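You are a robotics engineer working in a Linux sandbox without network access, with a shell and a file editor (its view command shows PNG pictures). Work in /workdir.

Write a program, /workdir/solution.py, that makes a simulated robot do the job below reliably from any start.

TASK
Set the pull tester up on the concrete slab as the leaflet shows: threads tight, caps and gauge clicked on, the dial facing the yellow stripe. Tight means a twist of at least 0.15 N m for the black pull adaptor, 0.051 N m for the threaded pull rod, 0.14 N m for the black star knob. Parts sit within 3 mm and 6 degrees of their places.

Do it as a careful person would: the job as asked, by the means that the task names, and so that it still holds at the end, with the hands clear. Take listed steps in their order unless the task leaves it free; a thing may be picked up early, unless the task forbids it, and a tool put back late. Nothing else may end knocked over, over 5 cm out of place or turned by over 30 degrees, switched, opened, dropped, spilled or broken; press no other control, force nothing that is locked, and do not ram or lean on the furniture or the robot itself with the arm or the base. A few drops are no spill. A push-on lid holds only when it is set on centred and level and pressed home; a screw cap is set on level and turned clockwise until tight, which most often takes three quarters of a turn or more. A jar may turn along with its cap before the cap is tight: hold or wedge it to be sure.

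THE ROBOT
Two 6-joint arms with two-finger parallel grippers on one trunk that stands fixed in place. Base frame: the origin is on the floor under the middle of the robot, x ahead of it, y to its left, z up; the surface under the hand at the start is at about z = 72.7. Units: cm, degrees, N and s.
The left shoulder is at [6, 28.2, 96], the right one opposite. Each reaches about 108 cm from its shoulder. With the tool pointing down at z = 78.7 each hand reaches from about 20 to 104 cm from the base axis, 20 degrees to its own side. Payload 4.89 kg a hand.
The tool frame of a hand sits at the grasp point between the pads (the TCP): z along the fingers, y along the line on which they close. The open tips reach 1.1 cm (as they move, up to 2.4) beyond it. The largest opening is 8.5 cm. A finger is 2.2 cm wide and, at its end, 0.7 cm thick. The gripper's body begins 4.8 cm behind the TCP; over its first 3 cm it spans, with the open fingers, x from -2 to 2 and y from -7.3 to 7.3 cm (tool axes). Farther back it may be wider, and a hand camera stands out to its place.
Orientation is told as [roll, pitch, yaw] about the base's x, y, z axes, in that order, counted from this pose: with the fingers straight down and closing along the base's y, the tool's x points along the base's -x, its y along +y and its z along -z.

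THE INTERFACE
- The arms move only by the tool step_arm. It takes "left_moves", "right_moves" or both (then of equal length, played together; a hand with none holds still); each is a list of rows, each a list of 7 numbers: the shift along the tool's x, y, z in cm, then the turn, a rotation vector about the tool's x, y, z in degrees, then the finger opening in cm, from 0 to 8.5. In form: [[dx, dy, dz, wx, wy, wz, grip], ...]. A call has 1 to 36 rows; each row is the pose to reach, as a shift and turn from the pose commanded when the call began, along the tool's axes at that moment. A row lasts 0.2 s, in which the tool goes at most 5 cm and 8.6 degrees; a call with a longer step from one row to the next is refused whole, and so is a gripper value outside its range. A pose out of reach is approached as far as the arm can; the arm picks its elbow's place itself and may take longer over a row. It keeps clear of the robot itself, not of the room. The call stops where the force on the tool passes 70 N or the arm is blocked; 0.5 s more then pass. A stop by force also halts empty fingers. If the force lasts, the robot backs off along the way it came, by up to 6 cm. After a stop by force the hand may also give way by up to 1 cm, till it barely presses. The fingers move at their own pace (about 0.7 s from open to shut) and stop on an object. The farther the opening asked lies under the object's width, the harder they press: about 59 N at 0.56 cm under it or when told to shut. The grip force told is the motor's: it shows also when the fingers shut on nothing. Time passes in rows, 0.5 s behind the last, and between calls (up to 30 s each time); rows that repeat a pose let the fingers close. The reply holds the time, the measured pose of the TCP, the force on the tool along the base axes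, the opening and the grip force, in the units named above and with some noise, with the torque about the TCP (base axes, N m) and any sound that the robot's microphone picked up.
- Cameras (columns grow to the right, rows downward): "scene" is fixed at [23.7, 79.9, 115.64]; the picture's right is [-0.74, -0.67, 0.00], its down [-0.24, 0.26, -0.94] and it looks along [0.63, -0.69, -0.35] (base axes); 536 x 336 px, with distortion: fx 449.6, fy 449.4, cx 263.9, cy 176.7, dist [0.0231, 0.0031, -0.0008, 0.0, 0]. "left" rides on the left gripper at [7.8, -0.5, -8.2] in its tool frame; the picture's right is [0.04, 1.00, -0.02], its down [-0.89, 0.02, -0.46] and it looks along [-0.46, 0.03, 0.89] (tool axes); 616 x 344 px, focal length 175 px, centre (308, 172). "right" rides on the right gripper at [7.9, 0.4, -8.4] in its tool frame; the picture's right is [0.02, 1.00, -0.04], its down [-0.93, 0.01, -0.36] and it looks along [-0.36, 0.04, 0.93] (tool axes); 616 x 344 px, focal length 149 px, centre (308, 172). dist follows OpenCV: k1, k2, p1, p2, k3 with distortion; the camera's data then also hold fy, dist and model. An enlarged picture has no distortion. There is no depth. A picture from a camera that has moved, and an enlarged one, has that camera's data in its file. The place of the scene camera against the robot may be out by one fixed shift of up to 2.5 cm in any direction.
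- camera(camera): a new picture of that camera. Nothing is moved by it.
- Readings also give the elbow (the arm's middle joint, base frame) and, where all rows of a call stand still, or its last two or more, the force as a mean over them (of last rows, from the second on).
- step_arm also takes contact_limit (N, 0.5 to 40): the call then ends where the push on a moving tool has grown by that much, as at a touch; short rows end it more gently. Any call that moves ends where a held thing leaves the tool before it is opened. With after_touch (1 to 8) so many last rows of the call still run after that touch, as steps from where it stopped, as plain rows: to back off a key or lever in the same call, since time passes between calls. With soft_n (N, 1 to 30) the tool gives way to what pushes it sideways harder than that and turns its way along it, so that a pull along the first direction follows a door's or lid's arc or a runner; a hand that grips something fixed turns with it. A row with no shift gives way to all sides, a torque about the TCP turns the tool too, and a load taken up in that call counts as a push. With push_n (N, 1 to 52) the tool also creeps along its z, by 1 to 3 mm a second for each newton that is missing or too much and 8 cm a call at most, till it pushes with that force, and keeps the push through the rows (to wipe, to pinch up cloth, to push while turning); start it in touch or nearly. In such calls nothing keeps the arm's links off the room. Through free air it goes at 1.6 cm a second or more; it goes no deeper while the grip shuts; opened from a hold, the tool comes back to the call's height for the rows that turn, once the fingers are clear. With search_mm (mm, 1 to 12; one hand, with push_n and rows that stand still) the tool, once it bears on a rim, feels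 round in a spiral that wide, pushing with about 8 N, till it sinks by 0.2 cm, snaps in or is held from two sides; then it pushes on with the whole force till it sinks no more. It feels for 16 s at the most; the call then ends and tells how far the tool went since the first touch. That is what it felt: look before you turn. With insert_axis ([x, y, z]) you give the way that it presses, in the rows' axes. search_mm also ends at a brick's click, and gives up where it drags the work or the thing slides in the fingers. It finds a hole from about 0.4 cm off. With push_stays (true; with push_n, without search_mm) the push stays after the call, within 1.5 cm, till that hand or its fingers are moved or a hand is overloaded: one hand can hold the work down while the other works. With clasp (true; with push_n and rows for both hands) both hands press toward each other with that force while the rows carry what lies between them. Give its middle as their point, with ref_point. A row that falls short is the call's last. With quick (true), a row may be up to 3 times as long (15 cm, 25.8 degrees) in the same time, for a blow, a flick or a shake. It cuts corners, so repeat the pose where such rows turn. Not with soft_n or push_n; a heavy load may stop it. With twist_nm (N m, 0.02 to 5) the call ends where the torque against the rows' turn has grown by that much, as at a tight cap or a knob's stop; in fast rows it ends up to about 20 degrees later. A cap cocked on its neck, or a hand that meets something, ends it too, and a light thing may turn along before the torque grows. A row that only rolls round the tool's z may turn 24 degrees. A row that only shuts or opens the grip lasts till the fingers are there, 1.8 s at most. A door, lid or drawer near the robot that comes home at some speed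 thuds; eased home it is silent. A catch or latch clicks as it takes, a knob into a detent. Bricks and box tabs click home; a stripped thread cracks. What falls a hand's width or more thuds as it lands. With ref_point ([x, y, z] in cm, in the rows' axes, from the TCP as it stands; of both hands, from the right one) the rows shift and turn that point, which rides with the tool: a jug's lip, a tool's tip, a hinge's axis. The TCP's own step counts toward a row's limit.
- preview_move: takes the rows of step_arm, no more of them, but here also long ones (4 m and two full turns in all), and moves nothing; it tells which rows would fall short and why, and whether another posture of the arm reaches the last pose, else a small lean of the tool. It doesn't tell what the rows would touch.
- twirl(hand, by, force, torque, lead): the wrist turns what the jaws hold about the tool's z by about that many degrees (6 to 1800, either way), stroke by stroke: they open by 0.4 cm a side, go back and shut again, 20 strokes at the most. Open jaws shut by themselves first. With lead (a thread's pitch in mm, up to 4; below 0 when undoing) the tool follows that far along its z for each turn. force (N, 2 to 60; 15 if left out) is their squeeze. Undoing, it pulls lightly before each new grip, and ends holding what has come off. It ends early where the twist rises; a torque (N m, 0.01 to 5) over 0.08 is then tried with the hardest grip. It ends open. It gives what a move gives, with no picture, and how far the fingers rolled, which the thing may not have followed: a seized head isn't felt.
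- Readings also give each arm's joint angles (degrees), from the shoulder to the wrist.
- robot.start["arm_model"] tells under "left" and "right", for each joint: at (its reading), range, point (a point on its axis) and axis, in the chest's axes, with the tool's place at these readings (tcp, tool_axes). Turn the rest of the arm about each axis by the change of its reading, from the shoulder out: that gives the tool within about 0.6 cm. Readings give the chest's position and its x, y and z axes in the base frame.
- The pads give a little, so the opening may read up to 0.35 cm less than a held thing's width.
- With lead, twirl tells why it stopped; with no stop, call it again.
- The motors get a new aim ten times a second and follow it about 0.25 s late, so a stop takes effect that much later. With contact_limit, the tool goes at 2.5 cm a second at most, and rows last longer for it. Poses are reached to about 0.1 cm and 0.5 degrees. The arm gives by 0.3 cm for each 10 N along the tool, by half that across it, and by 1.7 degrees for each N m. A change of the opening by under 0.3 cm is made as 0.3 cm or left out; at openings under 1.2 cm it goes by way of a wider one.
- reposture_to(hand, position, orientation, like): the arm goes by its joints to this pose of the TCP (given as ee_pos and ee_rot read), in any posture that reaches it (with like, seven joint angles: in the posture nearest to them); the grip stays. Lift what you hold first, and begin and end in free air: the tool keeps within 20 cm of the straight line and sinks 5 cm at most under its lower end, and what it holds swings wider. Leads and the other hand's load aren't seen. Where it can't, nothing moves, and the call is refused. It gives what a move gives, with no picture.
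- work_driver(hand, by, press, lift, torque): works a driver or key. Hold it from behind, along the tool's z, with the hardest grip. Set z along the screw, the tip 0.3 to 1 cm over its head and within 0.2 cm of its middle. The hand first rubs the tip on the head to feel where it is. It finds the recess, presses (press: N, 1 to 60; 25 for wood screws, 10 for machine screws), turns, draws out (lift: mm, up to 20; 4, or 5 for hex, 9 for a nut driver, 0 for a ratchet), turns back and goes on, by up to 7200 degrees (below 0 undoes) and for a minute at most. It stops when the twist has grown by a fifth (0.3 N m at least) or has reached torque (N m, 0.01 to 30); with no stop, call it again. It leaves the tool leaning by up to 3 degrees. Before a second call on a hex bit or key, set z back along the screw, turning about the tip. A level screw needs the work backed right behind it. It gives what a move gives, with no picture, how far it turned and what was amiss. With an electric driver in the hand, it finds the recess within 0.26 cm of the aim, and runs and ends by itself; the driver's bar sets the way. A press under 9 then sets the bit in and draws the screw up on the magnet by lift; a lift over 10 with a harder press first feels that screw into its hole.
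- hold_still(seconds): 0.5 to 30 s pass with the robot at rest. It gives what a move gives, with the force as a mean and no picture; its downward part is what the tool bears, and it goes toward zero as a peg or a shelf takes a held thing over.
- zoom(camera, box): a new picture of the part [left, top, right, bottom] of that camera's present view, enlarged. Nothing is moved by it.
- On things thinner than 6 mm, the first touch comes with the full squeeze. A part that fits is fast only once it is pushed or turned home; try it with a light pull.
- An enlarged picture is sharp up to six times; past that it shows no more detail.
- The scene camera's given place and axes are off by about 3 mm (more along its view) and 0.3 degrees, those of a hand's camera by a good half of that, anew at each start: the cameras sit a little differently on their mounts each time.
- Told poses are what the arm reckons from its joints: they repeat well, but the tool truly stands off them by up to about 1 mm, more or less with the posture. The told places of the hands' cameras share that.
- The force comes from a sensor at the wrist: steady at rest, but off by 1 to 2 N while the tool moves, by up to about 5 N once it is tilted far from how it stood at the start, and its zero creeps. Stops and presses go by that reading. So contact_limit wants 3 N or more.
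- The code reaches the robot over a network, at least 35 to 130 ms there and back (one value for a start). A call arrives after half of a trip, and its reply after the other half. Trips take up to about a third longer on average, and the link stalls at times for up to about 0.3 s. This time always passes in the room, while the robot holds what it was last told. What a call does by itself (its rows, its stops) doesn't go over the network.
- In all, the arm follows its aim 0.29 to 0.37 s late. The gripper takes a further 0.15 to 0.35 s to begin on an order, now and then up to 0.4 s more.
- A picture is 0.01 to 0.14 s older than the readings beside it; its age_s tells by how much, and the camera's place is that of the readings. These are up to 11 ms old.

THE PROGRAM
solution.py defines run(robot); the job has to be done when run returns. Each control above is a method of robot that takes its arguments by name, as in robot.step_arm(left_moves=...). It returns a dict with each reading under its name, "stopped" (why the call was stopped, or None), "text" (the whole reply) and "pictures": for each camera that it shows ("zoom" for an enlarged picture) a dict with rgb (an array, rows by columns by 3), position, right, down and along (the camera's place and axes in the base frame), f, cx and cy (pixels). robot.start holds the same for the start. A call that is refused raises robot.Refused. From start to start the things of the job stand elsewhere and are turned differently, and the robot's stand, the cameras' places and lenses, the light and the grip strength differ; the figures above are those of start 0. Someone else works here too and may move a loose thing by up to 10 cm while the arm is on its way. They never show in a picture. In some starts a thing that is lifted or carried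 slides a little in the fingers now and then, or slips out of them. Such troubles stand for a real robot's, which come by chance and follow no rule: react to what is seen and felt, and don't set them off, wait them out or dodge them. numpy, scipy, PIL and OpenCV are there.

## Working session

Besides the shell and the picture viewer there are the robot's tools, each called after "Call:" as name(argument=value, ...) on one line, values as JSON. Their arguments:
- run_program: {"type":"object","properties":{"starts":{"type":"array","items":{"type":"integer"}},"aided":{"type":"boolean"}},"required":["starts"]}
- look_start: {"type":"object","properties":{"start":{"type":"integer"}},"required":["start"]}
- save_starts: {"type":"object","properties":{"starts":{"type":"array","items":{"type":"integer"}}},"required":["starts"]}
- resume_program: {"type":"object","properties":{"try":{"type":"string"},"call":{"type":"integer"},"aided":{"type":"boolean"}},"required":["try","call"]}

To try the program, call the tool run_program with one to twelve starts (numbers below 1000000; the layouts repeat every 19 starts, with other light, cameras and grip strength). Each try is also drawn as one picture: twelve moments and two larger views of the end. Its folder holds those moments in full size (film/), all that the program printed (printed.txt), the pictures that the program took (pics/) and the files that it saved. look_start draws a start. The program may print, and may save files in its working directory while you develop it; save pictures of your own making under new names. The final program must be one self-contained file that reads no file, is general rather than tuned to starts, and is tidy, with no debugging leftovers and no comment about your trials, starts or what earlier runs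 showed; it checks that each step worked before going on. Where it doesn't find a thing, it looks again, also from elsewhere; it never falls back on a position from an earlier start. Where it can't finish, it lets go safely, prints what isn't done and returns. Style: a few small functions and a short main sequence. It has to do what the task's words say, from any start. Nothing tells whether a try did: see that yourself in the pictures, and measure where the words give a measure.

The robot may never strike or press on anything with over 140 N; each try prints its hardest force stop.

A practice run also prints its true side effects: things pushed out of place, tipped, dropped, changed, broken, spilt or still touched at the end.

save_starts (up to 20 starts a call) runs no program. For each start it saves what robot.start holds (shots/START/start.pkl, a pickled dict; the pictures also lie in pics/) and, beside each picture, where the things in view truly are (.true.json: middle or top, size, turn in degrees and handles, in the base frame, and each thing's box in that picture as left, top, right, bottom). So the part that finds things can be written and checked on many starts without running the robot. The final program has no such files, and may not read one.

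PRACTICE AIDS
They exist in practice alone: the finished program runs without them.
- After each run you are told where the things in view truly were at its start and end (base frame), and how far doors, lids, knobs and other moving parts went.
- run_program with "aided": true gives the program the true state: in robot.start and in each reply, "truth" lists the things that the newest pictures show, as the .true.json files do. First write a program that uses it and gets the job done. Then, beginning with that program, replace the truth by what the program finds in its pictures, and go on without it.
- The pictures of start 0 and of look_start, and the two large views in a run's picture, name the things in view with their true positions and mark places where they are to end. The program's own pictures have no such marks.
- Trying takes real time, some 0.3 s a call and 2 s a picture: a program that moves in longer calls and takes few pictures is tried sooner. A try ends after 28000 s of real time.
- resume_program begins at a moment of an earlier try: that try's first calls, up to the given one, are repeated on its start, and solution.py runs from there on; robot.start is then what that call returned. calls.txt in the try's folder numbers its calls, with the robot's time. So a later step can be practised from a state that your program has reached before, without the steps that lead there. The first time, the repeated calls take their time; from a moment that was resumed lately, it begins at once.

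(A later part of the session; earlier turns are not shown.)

```bash
cd /workdir && ls && ls dev && wc -l src/*.py
```

```text
build.py
data9.py
dev
devlib.py
dump.py
dump.txt
e1.py
e2.py
e3.py
e30.py
e31.py
e32.py
e33.py
e4.py
ed.py
fails1.pkl
fails2.pkl
fails3.pkl
fails4.pkl
gauges.pkl
lay.py
lg.sh
mounts9.pkl
o1
o1.txt
o2
o2.txt
pics
r0.pkl
r1.pkl
r2.pkl
runs
sheet.py
shots
sm.sh
solution.py
spots0.pkl
spots1.pkl
src
st.sh
start0
t1.py
t10.py
t11.py
t12.py
t13.py
t14.py
t15.py
t16.py
t2.py
t20.py
t21.py
t22.py
t23.py
t24.py
t25.py
t26.py
t27.py
t28.py
t29.py
t3.py
t30.py
t31.py
t32.py
t33.py
t4.py
t5.py
t6.py
t7.py
t8.py
t9.py
tr.sh
truthlib.py
v1.jpg
v2.jpg
v_scene.jpg
base0.py
core.py
det.py
drops.py
exp.py
exp_common.py
inject.py
rub.py
src_v20
src_v22
src_v26
src_v27
src_v28
trace.py
vis.py
x1.py
x2.py
x3.py
xh.py
   67 src/a_geometry.py
  175 src/b_shapes.py
  124 src/c_vision.py
   70 src/d_search.py
   40 src/e_calib.py
  172 src/f_hand.py
  332 src/g_bench.py
  282 src/h_handle.py
  227 src/i_job.py
 1489 total
```

```bash
cd /workdir && cat src/a_geometry.py src/b_shapes.py
```

```text
"""Sets the pull tester up on the concrete slab. Lengths are in cm, angles in degrees."""
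import re
from contextlib import suppress
from dataclasses import dataclass, replace
from itertools import product

import cv2
import numpy as np
from numpy.linalg import inv, norm
from scipy import ndimage, optimize
from scipy.spatial import ConvexHull
from scipy.spatial.transform import Rotation


class Trouble(Exception):
    """A step did not turn out as it should."""


# ---------------------------------------------------------------- poses (4 x 4 matrices)

UP = np.array([0.0, 0.0, 1.0])
SAME = np.eye(4)
DOWNWARD = np.diag([-1.0, 1.0, -1.0, 1.0])


def shift(x=0.0, y=0.0, z=0.0):
    pose = np.eye(4)
    pose[:3, 3] = x, y, z
    return pose


def turn(x=0.0, y=0.0, z=0.0):
    pose = np.eye(4)
    pose[:3, :3] = cv2.Rodrigues(np.radians([x, y, z]))[0]
    return pose


def turn_of(pose):
    return Rotation.from_matrix(pose[:3, :3]).as_rotvec(degrees=True)


def carry(pose, points):
    return np.asarray(points) @ pose[:3, :3].T + pose[:3, 3]


def about(point, motion):
    return shift(*point) @ motion @ shift(*-np.asarray(point))


def wrap(angle):
    return (angle + 180) % 360 - 180


def unit(v):
    return v / (norm(v, axis=-1, keepdims=True) + 1e-12)


def bearing(v):
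    return np.degrees(np.arctan2(v[1], v[0]))


def swing(a, b):
    """The shortest turn, as a rotation vector, that takes direction a to b."""
    axis = np.cross(a, b)
    return unit(axis) * np.degrees(np.arctan2(norm(axis), np.dot(a, b)))


# ---------------------------------------------------------------- shapes

def lathe(*profile, sides=24, lobes=0.0, at=SAME):
    """A body of revolution, as a stack of rings, from (radius, height) pairs. A single ring is just a mark."""
    angles = np.linspace(0, 2 * np.pi, sides, endpoint=False)
    section = np.exp(1j * angles) * (1 + lobes * np.cos(6 * angles)) / np.cos(np.pi / sides)
    return carry(at, [np.c_[r * section.real, r * section.imag, np.full(sides, z)] for r, z in profile])


def block(half_x, half_y, *heights, at=SAME):
    return carry(at, [[(a * half_x, b * half_y, z) for a, b in ((1, 1), (-1, 1), (-1, -1), (1, -1))] for z in heights])


def edge_points(rings):
    """Points on a body's edges: each with a second one just ahead, and its normal if it lies on a round wall."""
    walls = unit(rings - rings.mean(1, keepdims=True)) * (rings.shape[1] > 8)
    lines = [(a, b, 0 * a) for ring in rings for a, b in zip(ring, np.roll(ring, 1, 0))]
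    lines += [line for k in range(len(rings) - 1) for line in zip(rings[k], rings[k + 1], walls[k])
              if norm(line[1] - line[0]) > 0.6]
    for a, b, normal in lines:
        count = int(np.clip(norm(b - a) / 0.25, 1, 40))
        for point in np.linspace(a, b, 2 * count + 1)[1::2]:
            yield point, point + 0.01 * unit(b - a), normal


def planes_around(corners):
    """The planes of a convex body's faces, and some more that touch its edges and corners."""
    bevels = unit(np.array([way for way in product((-1, 0, 1), repeat=3) if any(way)]))
    normals = np.unique(np.vstack([ConvexHull(corners).equations[:, :3], bevels]).round(4), axis=0)
    return np.c_[normals, -(corners @ normals.T).max(0)]


class Shape:
    """A thing's form: convex bodies to keep clear of, and edges to know it by."""

    def __init__(self, bodies, size=1.0):
        self.bodies = bodies = [body * size for body in bodies]
        self.edges = np.array([point for body in bodies for point in edge_points(body)])
        self.points = self.edges[:, 0]
        self.middle = (self.points.min(0) + self.points.max(0)) / 2
        self.radius = norm(self.points - self.middle, axis=1).max()
        self.hulls = [planes_around(body.reshape(-1, 3)) for body in bodies if len(body) > 1]

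    def outline(self, pose, eye):
        """The edges that can be seen from the eye, as pairs of points in the shape's own axes."""
        rays = unit(carry(inv(pose), eye) - self.points)
        along = unit(self.edges[:, 1] - self.points)
        seen = abs((self.edges[:, 2] * rays).sum(1)) <= 0.13 * norm(np.cross(along, rays), axis=1)
        for hull in self.hulls:
            slope = rays @ hull[:, :3].T + 1e-9
            crossing = -(self.points @ hull[:, :3].T + hull[:, 3] + 0.01) / slope
            seen &= np.where(slope > 0, crossing, 99).min(1) - np.where(slope < 0, crossing, 0).max(1) < 0.35
        return self.edges[seen, :2]


def twice(body):
    return [body, carry(turn(z=180), body)]


def bore(radius, *heights, x=0.0, y=0.0):
    return [lathe((radius, z), at=shift(x, y)) for z in heights]


SLAB = [block(12, 8.5, -6, 0), block(11, 0.9, 0, at=shift(y=-7.1)), lathe((.6, 0), (.6, 1.18), (.48, 1.3)),
        *twice(lathe((.4, 0), (.4, 1.47), (.27, 1.6), at=shift(3.8)))]
BOARD = [block(12.5, 11.5, 0, .9), block(10.5, 1.4, .9, 2.7, at=shift(y=8.5)),
         *(lathe(*step, at=shift(x, .5)) for x in (-8.5, -2, 4.5)
           for step in ([(1, .9), (1, 1.7)], [(.55, 1.7), (.55, 2.6)]))]
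LEAFLET = [block(21, 15, .3, at=turn(x=61) @ shift(y=15.3))]
LEAFLET_PROP = [np.vstack([LEAFLET[0], block(21, 10, 0, at=shift(y=9.5))])]
PLATE = [block(8.5, 2.7, 0, 1.2), *bore(1.68, 0, 1.2),
         *(ring for x, r in ((3.8, .43), (6.8, .63)) for side in (1, -1) for ring in bore(r, 0, 1.2, x=side * x))]
BRIDGE = [block(8.5, 2.7, 0, 1.6), *twice(block(.25, 2, 1.6, 2.1, at=shift(2.45))),
          *bore(.7, 0, 1.6), *bore(.65, 0, 1.6, x=6.8), *bore(.65, 0, 1.6, x=-6.8)]
CELL = [block(2, 2, 0, 2.8), block(2.55, .8, 0, 1.4, at=shift(4.55)), lathe((.9, 1.4), (.9, 2.8), at=shift(6.2)),
        *bore(.71, 0, 2.8), *bore(.56, 2.8, x=6.2)]
ADAPTOR = [lathe((1.35, 0), (1.35, .45)), lathe((.95, .45), (.95, 3.2), sides=6, at=turn(z=30)), *bore(.66, 0, 3.2)]
ROD = [lathe((.55, 0), (.55, 1.1)), lathe((.95, 1.1), (.95, 2.1), sides=6, at=turn(z=30)),
       lathe((.58, 2.1), (.58, 12.1), (.5, 12.2)), *bore(.58, 7.6)]
LEG = [lathe((.6, 0), (.6, 1.1)), lathe((1.1, 1.1), (1.1, 6.9)), lathe((.6, 6.9), (.6, 9.25), (.48, 9.4))]
CAP = [lathe((1.08, 0), (1.08, 1.4), (.8, 1.7)), *bore(.64, 0), *bore(1.08, .93)]
WASHER = [lathe((1.58, 0), (1.58, .5)), *bore(.68, 0, .5)]
CAGE = [lathe((1.58, 0), (1.58, .55)), *bore(.68, 0, .55),
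        *(lathe((.2, .55), sides=6, at=turn(z=a) @ shift(1.12)) for a in range(0, 360, 36))]
KNOB = [lathe((1.25, 0), (1.25, 1.4)), *bore(.66, 0),
        lathe((2.3, 1.4), (2.58, 1.7), (2.58, 2.9), (2.3, 3.2), sides=48, lobes=.062)]
GAUGE = [lathe((.5, -4.8), (.5, -3.7)), lathe((.8, -3.7), (.8, -2.45)),
         lathe((2.35, -1.1), (2.5, -.9), (2.5, 1.1), sides=36, at=turn(y=90))]

PEGS = [(x, .5, 1.7) for x in (-8.5, -2, 4.5)]
RACK = [(x, 8.5, 1.6) for x in (-9, -3.5, 2)]
BLACK, STEEL, BRASS = (-.8, .05, -.05), (.25, .05, -.08), (.15, .22, -.45)
RED, BLUE = (-.5, 1, 0), (-.5, -.3, .3)


@dataclass
class Kind:
    bodies: list
    colour: tuple
    period: int         # the turn about its axis after which it looks and grips the same
    grips: list         # where the pads may close on it, the best place first
    rests: list         # the postures in which it may lie on a level top, the usual one first
    mouth: float        # how far over its seat it first meets what it goes on
    play: float = 0.3   # how far over its seat it may be when it is let go
    spin: int = 15      # the turn about its axis after which it fits its seat again
    holders: tuple = ()  # its places on the parts board
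    twist: float = 0.0  # N m to screw it down with
    clicks: bool = False
    short: float = 0.0  # how far over its seat it is let go, so that it can't click before it has been turned
    brass: slice = None  # those of its bodies that tell by their colour which way it points


def across(width, z, x=0.0, y=0.0, yaw=0.0, roll=0.0):
    """A place where the pads may close on a part, along y, and its width there."""
    return shift(x, y, z) @ turn(z=yaw) @ turn(x=roll), width


ROUND, FLAT, SIDE, OVER = 5, SAME, turn(y=90), turn(y=180)
KINDS = {
    "foot plate": Kind(PLATE, STEEL, 180, [across(5.4, .6, x) for x in (0, 4, 7)], [FLAT], 1.6, spin=180),
    "adaptor": Kind(ADAPTOR, BLACK, 60, [across(1.9, 2.2, yaw=30), across(2.1, 2.2), across(2.7, .2)],
                    [FLAT, turn(y=98), OVER], 1.3, 1.12, twist=0.32),
    "pull rod": Kind(ROD, STEEL, ROUND, [across(1.16, z) for z in (10.3, 6.5, 3.6)], [turn(y=92)],
                     1.4, 1.7, holders=RACK, twist=0.13),
    "leg": Kind(LEG, STEEL, ROUND, [across(2.2, 5.4), across(2.2, 3.2), across(1.2, 8.4), across(1.2, -.2)], [SIDE],
                1.1, holders=RACK),
    "bridge": Kind(BRIDGE, RED, 180, [across(5.4, .8, x) for x in (3.5, 6, 0)], [FLAT, SIDE, OVER], 7.3, spin=180),
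    "cap": Kind(CAP, BLACK, ROUND, [across(2.2, .8)], [FLAT, SIDE, OVER], .9, .5, clicks=True),
    "load cell": Kind(CELL, BLUE, 360,
                      [across(4, 1.6), across(4, 2, y=1.3, yaw=90), across(4, 2, y=-1.3, yaw=90), across(1.6, .7, 3.7)],
                      [FLAT, inv(SIDE), OVER, turn(x=90), turn(x=-90)], 5.7, spin=360),
    "washer": Kind(WASHER, STEEL, ROUND, [across(3.2, .25)], [FLAT], 2.9, 1.35, holders=PEGS),
    "ball cage": Kind(CAGE, BRASS, 36, [across(3.2, .25)], [FLAT], 2.4, 1.5, holders=PEGS),
    "star knob": Kind(KNOB, BLACK, 60, [across(4.75, 2.3, yaw=30)], [FLAT, turn(y=52), SIDE, OVER], 1.5, 1.9, twist=0.32),
    "gauge": Kind(GAUGE, STEEL, 360, [across(5, -.3), *(across(5, 0, roll=roll) for roll in (35, -35, 60, -60)),
                                      across(7.3, -1.15, roll=90)],
                  [SIDE, inv(SIDE)], 1.1, .5, clicks=True, short=0.3, brass=slice(2)),
}
SEATS = [("foot plate", 0, 0, 0), ("adaptor", 0, 0, 0), ("pull rod", 0, 0, 2.1), ("leg", -6.8, 0, .1),
         ("leg", 6.8, 0, .1), ("bridge", 0, 0, 7), ("cap", -6.8, 0, 8.6), ("cap", 6.8, 0, 8.6),
         ("load cell", 0, 0, 8.6), ("washer", 0, 0, 11.4), ("ball cage", 0, 0, 11.9), ("washer", 0, 0, 12.5),
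         ("star knob", 0, 0, 13), ("gauge", 0, -6.2, 15.1)]
FACING_STRIPE = ("load cell", "gauge")


@dataclass(eq=False)
class Thing:
    shape: Shape
    pose: np.ndarray = None
    name: str = ""
    kind: Kind = None
    seat: np.ndarray = None  # in the slab's axes

    @property
    def middle(self):
        return carry(self.pose, self.shape.middle)


class Room:
    """The space that some things take up."""

    def __init__(self, things):
        hulls = [hull @ inv(thing.pose) for thing in things if thing.pose is not None for hull in thing.shape.hulls]
        self.planes = np.float32(np.vstack(hulls).T)
        self.firsts = np.cumsum([0] + [len(hull) for hull in hulls[:-1]])

    def gaps(self, points, radii=0.0):
        heights = np.float32(points) @ self.planes[:3] + self.planes[3]
        return np.maximum.reduceat(heights, self.firsts, axis=1).min(1) - radii

    def top(self, x, y):
        column = np.linspace((x, y, 70), (x, y, 100), 1201)
        return column[self.gaps(column) < 0.012, 2].max()
```

```bash
cd /workdir && cat src/c_vision.py src/d_search.py src/e_calib.py src/f_hand.py
```

```text
# ---------------------------------------------------------------- pictures

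def blur(image, sigma):
    return cv2.GaussianBlur(np.float32(image), (0, 0), sigma)


def sample(image, pixels):
    return cv2.remap(image, np.float32(pixels), None, cv2.INTER_LINEAR)


def slopes(rgb):
    smooth = np.log(blur(rgb, 0.9) + 15)
    return [cv2.Sobel(smooth, cv2.CV_32F, *order, scale=1 / 8) for order in ((1, 0), (0, 1))]


def edge_map(rgb, sigma):
    """Edges as vectors of doubled angle, so that it doesn't matter which side is the brighter one."""
    du, dv = slopes(rgb)
    field = np.dstack([(du * du - dv * dv).sum(-1), (2 * du * dv).sum(-1)])
    return blur(field / (norm(field, axis=-1, keepdims=True) + 0.045 ** 2), sigma)


def doubled(directions):
    """What edge_map holds on a line that runs in this direction."""
    x, y = np.moveaxis(unit(directions), -1, 0)
    return np.stack([y * y - x * x, -2 * x * y], -1)


def level_grid(centre, half, per_cm):
    xs, ys = (np.arange(-h, h, 1 / per_cm) + c for c, h in zip(centre, np.broadcast_to(half, 2)))
    return np.stack(np.broadcast_arrays(xs[None], ys[:, None], centre[2]), -1)


class View:
    """A picture with its camera. The mount corrects the camera's told place."""

    def __init__(self, picture, mount=SAME):
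        self.rgb = picture["rgb"]
        self.size = np.array(self.rgb.shape[1::-1])
        self.f, self.centre = picture["f"], np.array([picture["cx"], picture["cy"]]) - 0.5
        self.told = shift(*picture["position"])
        axes = np.column_stack([picture[key] for key in ("right", "down", "along")])
        self.told[:3, :3] = Rotation.from_matrix(axes).as_matrix()
        self.pose = self.told @ mount
        self.slopes = slopes(self.rgb)

    @property
    def eye(self):
        return self.pose[:3, 3]

    def per_cm(self, point):
        return self.f / norm(point - self.eye)

    def project(self, points):
        local = carry(inv(self.pose), points)
        return self.centre + self.f * local[..., :2] / np.maximum(local[..., 2:], 0.1)

    def shows(self, points):
        pixels = self.project(points)
        return np.all((pixels > 3) & (pixels < self.size - 4), axis=-1)

    def on_level(self, pixels, z):
        rays = (pixels - self.centre) / self.f @ self.pose[:3, :2].T + self.pose[:3, 2]
        return self.eye + rays * (z - self.eye[2]) / rays[..., 2:]


# ---------------------------------------------------------------- matching shapes to pictures

def edge_offsets(view, pairs, spread):
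    """For each outline point: its normal in the picture, how far off an edge lies along it, and how clearly."""
    pixels = view.project(pairs)
    normal = unit(pixels[:, 1] - pixels[:, 0])[:, ::-1] * (1, -1)
    width = max(spread * view.per_cm(pairs[:, 0].mean(0)), 0.9)
    steps = np.arange(-3 * width, 3 * width, 0.25 if width < 3 else 0.5)
    probes = pixels[:, :1] + normal[:, None] * steps[:, None]
    du, dv = (sample(slope, probes) for slope in view.slopes)
    nu, nv = np.float32(normal).T[..., None, None]
    strength = np.maximum(norm(du * nu + dv * nv, axis=-1) - norm(du * nv - dv * nu, axis=-1), 0)
    strength = ndimage.gaussian_filter1d(strength, 2)
    peaks = strength * (strength == ndimage.maximum_filter1d(strength, 5))
    votes = peaks ** 2 / (peaks ** 2 + 0.04 ** 2) * np.exp(-0.5 * (steps / width) ** 2)
    return normal, votes @ steps / (votes.sum(1) + 1e-6), votes.max(1), width


def fit(views, shape, pose, freedom, reach=0.25):
    """Draws a shape onto the pictures' edges. Gives its pose and the share of its outline that was found.

    Freedom is the likely error in x, y, z, in the turns about these, and in size."""
    def moved(x):
        x = x * freedom
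        return about(middle, shift(*x[:3]) @ turn(*x[3:6]) @ np.diag([1 + x[6]] * 3 + [1])) @ pose

    middle, x = carry(pose, shape.middle), np.zeros(7)
    outlines = [shape.outline(pose, view.eye) for view in views]
    shown = [view.shows(carry(pose, outline[:, 0])) for view, outline in zip(views, outlines)]
    outlines = [outline[inside] if inside.mean() > 0.3 else outline for outline, inside in zip(outlines, shown)]
    for spread in np.geomspace(reach, 0.02, 12):
        rows, wanted = [np.eye(7)], [-x]
        trials = [moved(x + step) for step in np.eye(8, 7, -1) * 0.01]
        for view, outline in zip(views, outlines):
            placed = np.array([carry(trial, outline) for trial in trials])
            normal, offset, weight, width = edge_offsets(view, placed[0], spread)
            pixels, gain = view.project(placed[:, :, 0]), np.sqrt(weight) / width
            rows.append((((pixels[1:] - pixels[0]) * normal).sum(-1) * 100 * gain).T)
            wanted.append(offset * gain)
        x += np.linalg.lstsq(np.vstack(rows), np.concatenate(wanted), rcond=None)[0]
    found = [edge_offsets(view, carry(moved(x), outline), 0.05)[2].mean() for view, outline in zip(views, outlines)]
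    return moved(x), np.mean(sorted(found)[-3:])


def best_of(fits):
    return max(fits, key=lambda result: result[-1])


def best_pose(views, outline, poses):
    """The pose in which an outline lies best on the pictures' edges."""
    poses, outline, score = np.array(poses), outline[::len(outline) // 250 + 1], 0
    for view in views:
        pixels = view.project(np.einsum("pij,nkj->pnki", poses[:, :3, :3], outline) + poses[:, None, None, :3, 3])
        field = edge_map(view.rgb, 0.1 * view.per_cm(poses[0, :3, 3]))
        score = score + (sample(field, pixels[:, :, 0]) * doubled(pixels[:, :, 1] - pixels[:, :, 0])).sum((1, 2))
    return poses[np.argmax(score)]


class Area:
    """The edges that several views show on a stretch of the table, less those of known things."""

    def __init__(self, views, centre, half, per_cm=6, known=()):
        self.views, self.per_cm, self.layers, self.fields = views, per_cm, {}, []
        self.grid, self.margin = level_grid(centre, half, per_cm), int(max(90, 10 * per_cm))
        for view in views:
            pixels, fresh = view.project(self.grid), np.ones(self.grid.shape[:2], np.uint8)
            for thing in known:
                outline = view.project(carry(thing.pose, thing.shape.outline(thing.pose, view.eye)[:, 0]))
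                for x, y, _ in (view.on_level(outline, centre[2]) - self.grid[0, 0]) * per_cm:
                    cv2.circle(fresh, (round(x), round(y)), round(0.35 * per_cm), 0, -1)
            edges = edge_map(sample(blur(view.rgb, 0.1 + 0.3 * view.per_cm(centre) / per_cm), pixels), 0.7)
            share = ndimage.minimum_filter(view.shows(self.grid), 5) * unit(view.eye - self.grid)[..., 2] ** 2
            self.fields.append(np.float32(np.dstack([edges * fresh[..., None], np.ones_like(fresh)]) * share[..., None]))

    def layer(self, z):
        """The views' edges as they fall together at this height."""
        if z not in self.layers:
            total, corner = 0, self.grid[0, 0]
            for view, field in zip(self.views, self.fields):
                ratio = (view.eye[2] - z) / (view.eye[2] - corner[2])
                zoom = np.c_[ratio * np.eye(2), (1 - ratio) * (view.eye - corner)[:2] * self.per_cm]
                total = total + cv2.warpAffine(field, zoom, field.shape[1::-1])
            self.layers[z] = [np.pad(total[..., k] / (total[..., 2] + 0.3), self.margin) for k in (0, 1)]
        return self.layers[z]

    def match(self, outline):
        """For each place, how well the outline lies on edges there."""
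        score, runs = np.zeros(self.grid.shape[:2], np.float32), (outline[:, 1] - outline[:, 0])[:, :2]
        corners, heights = self.margin + np.round(outline[:, 0, :2] * self.per_cm), np.round(outline[:, 0, 2] * 2) / 2
        for (x, y), z, wanted in zip(np.int32(corners).tolist(), heights.tolist(), doubled(runs).tolist()):
            for plane, amount in zip(self.layer(z), wanted):
                score = cv2.scaleAdd(plane[y:y + score.shape[0], x:x + score.shape[1]], amount, score)
        return score / len(outline)

    def spots(self, shape, rests, span, count):
        """The poses in which a shape most likely lies here: like one of the given ones, turned by up to the span."""
        best, which, poses = -np.inf, 0, []
        for rest in rests:
            outline = carry(rest, shape.outline(rest, carry(rest, shape.middle) + 40 * UP))
            outline = outline[abs(unit(outline[:, 1] - outline[:, 0])[:, 2]) < 0.9]
            outline = outline[::len(outline) // 90 + 1]
            step = 130 / self.per_cm / norm(outline[:, 0, :2], axis=1).max()
            for yaw in np.arange(0, span, step):
                poses.append(turn(z=yaw) @ rest)
                score = self.match(carry(turn(z=yaw), outline))
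                best, which = np.maximum(best, score), np.where(score > best, len(poses) - 1, which)
        peaks = np.flatnonzero(best == ndimage.maximum_filter(best, 9))
        peaks = peaks[np.argsort(-best.flat[peaks])[:count]]
        return [shift(*self.grid.reshape(-1, 3)[peak, :2]) @ poses[which.flat[peak]] for peak in peaks]

    def nearest(self, point):
        return sorted((view for view in self.views if view.shows(point)), key=lambda view: norm(view.eye - point))[:4]


def colour(views, shape, pose):
    """A thing's lightness against its surroundings, its redness and its blueness, as logarithms."""
    points = carry(pose, shape.middle + 0.75 * (shape.points - shape.middle))
    tints = []
    for view in views:
        red, green, blue = np.log(sample(view.rgb, view.project(points[None]))[0, view.shows(points)] + 8.0).T
        tints += zip(green - np.log(np.median(view.rgb[::4, ::4, 1]) + 8), red - green, blue - green)
    return np.median(tints or [(9, 9, 9)], 0)


def yellowest(views, shape, poses):
    return sorted(poses, key=lambda pose: colour(views, shape, pose)[2])


# ---------------------------------------------------------------- how a hand's camera truly sits

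def speckles(view, grid):
    grey = np.log(sample(view.rgb, view.project(grid)).mean(-1) + 8)
    spots = blur(grey, 1.2) - blur(grey, 4)
    plain = ndimage.maximum_filter(blur(abs(spots), 5), 9) < 0.05
    return np.clip(spots, -0.1, 0.1) * plain


def match_speckles(one, other, centre):
    """The pixels in which two views show the same patches of the concrete."""
    grid = level_grid(centre, 8, 30)
    first, second, pairs = speckles(one, grid), speckles(other, grid), []
    for i, j in product(range(30, 420, 30), repeat=2):
        patch = first[i:i + 45, j:j + 45]
        if np.mean(patch == 0) < 0.1:
            score = cv2.matchTemplate(second[i - 30:i + 75, j - 30:j + 75], patch, cv2.TM_CCOEFF_NORMED)
            if score.max() > 0.65:
                y, x = np.array(ndimage.center_of_mass(np.maximum(score - 0.8 * score.max(), 0))) / 30 - 1
                pairs.append(grid[i + 22, j + 22] + [(0, 0, 0), (x, y, 0)])
    pairs = np.reshape(pairs, (-1, 2, 3))
    return one, one.project(pairs[:, 0]), other, other.project(pairs[:, 1])


def solve_mount(views, centre):
    """The correction of the camera's place under which all views agree on the slab's top."""
    def misfit(x):
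        for view in views:
            view.pose = view.told @ shift(*x[:3]) @ turn(*x[3:])
        gaps = [(u.on_level(a, centre[2]) - v.on_level(b, centre[2]))[:, :2] for u, a, v, b in matches]
        return np.r_[np.concatenate(gaps).ravel(), x * 0.03]

    x = np.zeros(6)
    for spread in (0.05, 0.01):
        matches = [match_speckles(views[k], views[k - 1], centre) for k in range(len(views))]
        x = optimize.least_squares(misfit, x, loss="cauchy", f_scale=spread).x
        misfit(x)
    return shift(*x[:3]) @ turn(*x[3:])


# ---------------------------------------------------------------- a hand and its arm

STILL = [[0.0] * 6]
HIGH, WIDE, PINCH = 107.0, 8.5, 1.6
UPPER_ARM, FOREARM, WRIST_SIDE, WRIST_LINK, TOOL_LENGTH = 42.5, 39.2, 13.3, 10.0, 24.2


def tip(gap):
    """How far the fingertips reach beyond the TCP at this opening."""
    return np.sqrt(5.715 ** 2 - (gap / 2 - 0.59) ** 2) - 3.33


def swivelled(tool, angle):
    """A pose of the tool, turned about the vertical through the ends of the pads."""
    return about(carry(tool, PINCH * UP), turn(z=angle)) @ tool


def rows_from(start, poses):
    return [[*step[:3, 3], *turn_of(step)] for step in inv(start) @ poses]


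@dataclass
class Load:
    """A part in the fingers, as it was when they closed."""
    shape: Shape
    held: np.ndarray   # its pose in the tool's axes, as reckoned
    seen: np.ndarray   # the same as the camera saw it
    quality: float     # how well the camera saw it
    taken: np.ndarray  # the tool's pose
    gap: float


class Hand:
    def __init__(self, robot, name, sounds):
        self.robot, self.name, self.side = robot, name, 1 if name == "left" else -1
        self.base = np.array([6.0, 42.0 * self.side, 96.0])
        self.home = shift(37, 29 * self.side, 110) @ DOWNWARD
        self.reply, self.opening, self.sounds = robot.start, WIDE, sounds
        self.mount, self.aim, self.load, self.missed = SAME, self.pose, None, []
        self.lens = View(robot.start["pictures"][name])
        self.lens.pose = inv(self.pose) @ self.lens.pose

    def read(self, key):
        return np.array(self.reply[f"{self.name}_{key}"])

    @property
    def pose(self):
        roll, pitch, yaw = self.read("ee_rot")
        return shift(*self.read("ee_pos")) @ turn(z=yaw) @ turn(y=pitch) @ turn(x=roll) @ DOWNWARD

    @property
    def roll(self):
        return self.posture(self.pose)[1]

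    def posture(self, pose):
        """For a pose of the tool: the wrist's three corners, from the tool to the forearm, and the tool's roll."""
        x, _, z, tcp = pose[:3].T
        wrist = tcp - TOOL_LENGTH * z
        out = wrist - self.base
        heading = np.arctan2(out[1], out[0]) + self.side * np.arcsin(min(1, WRIST_SIDE / norm(out[:2])))
        across = np.array([-np.sin(heading), np.cos(heading), 0])
        ahead = unit(np.cross(z, across))
        knuckle = wrist - WRIST_LINK * ahead
        corners = np.array([wrist, knuckle, knuckle + WRIST_SIDE * self.side * across])
        return corners, np.degrees(np.arctan2(-ahead @ pose[:3, 1], -ahead @ x))

    def reaches(self, pose):
        corners, roll = self.posture(pose)
        from_other = norm(np.vstack([corners, pose[:3, 3]])[:, :2] - self.home[:2, 3] * (1, -1), axis=1).min()
        out = corners[2] - self.base
        return (22 < norm(out) < 80.6 and norm(out[:2]) > 19 and out[0] > 14 and abs(roll) < 170 and from_other > 21
                and all(norm((pose - other) * (1, 1, 1, 0.05)) > 0.3 for other in self.missed))

    def within_reach(self, pose, lean=0.0):
        """The pose, drawn back toward the shoulder and leant outward as far as the arm needs it."""
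        out = unit((pose[:3, 3] - self.base) * (1, 1, 0))
        steps = (shift(*-out * k / 2) @ about(pose[:3, 3], turn(*np.cross(out, UP) * k * lean)) @ pose
                 for k in sorted(range(-30, 70), key=abs))
        return next(filter(self.reaches, steps), pose)

    def spheres(self, pose, opening):
        """Middles and radii of balls that wrap the fingers (their ends first), gripper, camera and forearm."""
        half, end, lens = opening / 2, tip(opening), self.lens.eye
        fingers = [(.55, half + .35, end - .42, .55)] + [(.55, half + .75, end - z, .9) for z in (1.4, 2.5, 3.6)]
        links = np.linspace((.7, half + 2.4, end - 5.1, 1), (.7, 5.6 + .15 * half, -6.4 - .55 * half, 1), 4)
        balls = [(x * a, y * b, z, r) for x, y, z, r in [*fingers, *links] for a in (1, -1) for b in (1, -1)]
        balls += [(0, y * b, z, r) for y, z, r in ((half + 1.4, end - 5.2, 1.7), (2, -6.8, 2.1)) for b in (1, -1)]
        balls += [(x, 0, -5.6, 1) for x in (-1.2, 0, 1.2)] + [(0, 0, z, 4.5) for z in (-10.8, -15, -19.5)]
        balls += [(*lens + (.6, 0, -1.2), 3.4), (5, 0, -12, 2.5)]
        balls, corners = np.array(balls), self.posture(pose)[0]
        line = corners[2] - self.base
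        along = min(UPPER_ARM, (line @ line + UPPER_ARM ** 2 - FOREARM ** 2) / (2 * norm(line)))
        upward = unit(UP - unit(line) * unit(line)[2])
        elbow = self.base + along * unit(line) + np.sqrt(UPPER_ARM ** 2 - along ** 2) * upward
        arm = np.vstack([corners[:2], (corners[:2] + corners[1:]) / 2, np.linspace(corners[2], elbow, 9)])
        return np.vstack([carry(pose, balls[:, :3]), arm]), np.r_[balls[:, 3], np.full(len(arm), 5.3)]

    def call(self, control, **arguments):
        try:
            self.reply = control(**arguments)
        except self.robot.Refused as refusal:
            raise Trouble(f"the robot refused a move ({refusal})") from refusal
        self.aim = self.pose
        for line in self.reply["text"].splitlines():
            if line.startswith("heard"):
                self.sounds += re.findall("snap|click|pop", line)
        stopped = self.reply["stopped"] or ""
        if "left the tool" in stopped or self.load and self.read("finger_gap") < 0.7 * self.load.gap:
            self.load = None
            raise Trouble("it slipped out of the fingers")
        return stopped

    def step(self, rows, **options):
        rows = [[*map(float, row), float(self.opening)] for row in rows]
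        return self.call(self.robot.step_arm, **{self.name + "_moves": rows}, **options)

    def grip(self, opening):
        self.opening = opening
        self.step(STILL * 3)
        return self.read("finger_gap")

    def push(self, force, rows, **options):
        """Pushes straight down, however the tool leans."""
        return self.step(STILL * rows, push_n=force, insert_axis=[float(v) for v in -self.pose[2, :3]], **options)

    def nudge(self, down):
        """Shifts the aim so that the push on what the tool touches grows straight down. The arm is stiffer sideways."""
        self.step([[*-down * self.pose[2, :3] * (.5, .5, 1), 0, 0, 0]])

    def spin(self, angle, pace, pitch=0.0, **options):
        """Turns what the pads hold clockwise, following an upright thread of this pitch."""
        angles = np.linspace(0, angle, int(abs(angle) / pace) + 2)[1:]
        poses = [shift(z=-pitch * a / 360) @ swivelled(self.pose, -a) for a in angles]
        return self.step(rows_from(self.pose, poses), **options)

    def path(self, start, goal, pace):
        """Poses along a straight line, the tool rolling the way that its joint allows."""
        ends = []
        for pose in (start, goal):
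            lean, roll = swing(-UP, pose[:3, 2]), self.posture(pose)[1]
            yaw = bearing(-(inv(turn(*lean)) @ pose)[:3, 0])
            ends.append(np.r_[pose[:3, 3], lean, roll + wrap(yaw - roll)])
        way = ends[1] - ends[0]
        count = int(max(norm(way[:3]) / pace, (norm(way[3:6]) + abs(way[6])) / 8)) + 1
        return [shift(*v[:3]) @ turn(*v[3:6]) @ turn(z=v[6]) @ DOWNWARD for v in np.linspace(*ends, count + 1)[1:]]

    def move(self, goal, pace=4.5, **options):
        """Goes straight to the goal. Only a move that is to end at a touch may be stopped; it tells if it was."""
        off = inv(self.aim) @ self.pose
        trust = 0.3 if norm(off[:3, 3]) < 0.17 and norm(turn_of(off)) < 1 else 1
        start = self.aim @ shift(*trust * off[:3, 3]) @ turn(*trust * turn_of(off))
        poses = self.path(start, goal, pace) + [goal]
        for first in range(0, len(poses), 20):
            stretch = poses[first:first + 20]
            if self.step(rows_from(start, stretch), **options):
                if options:
                    return True
                raise Trouble(f"the {self.name} arm was stopped on its way")
            start = self.aim = stretch[-1]
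        return False

    def zoom(self, box):
        picture = self.robot.zoom(camera=self.name, box=[float(v) for v in box])["pictures"]["zoom"]
        return View(picture, self.mount)

    def look(self, point, radius):
        local, size = carry(inv(self.pose), point), self.lens.size
        half = np.clip(radius * self.lens.f / carry(inv(self.lens.pose), local)[2] / size[1], 1 / 12, 0.5) * size
        middle = np.clip(self.lens.project(local), half, size - half)
        return self.zoom([*(middle - half), *(middle + half)])
```

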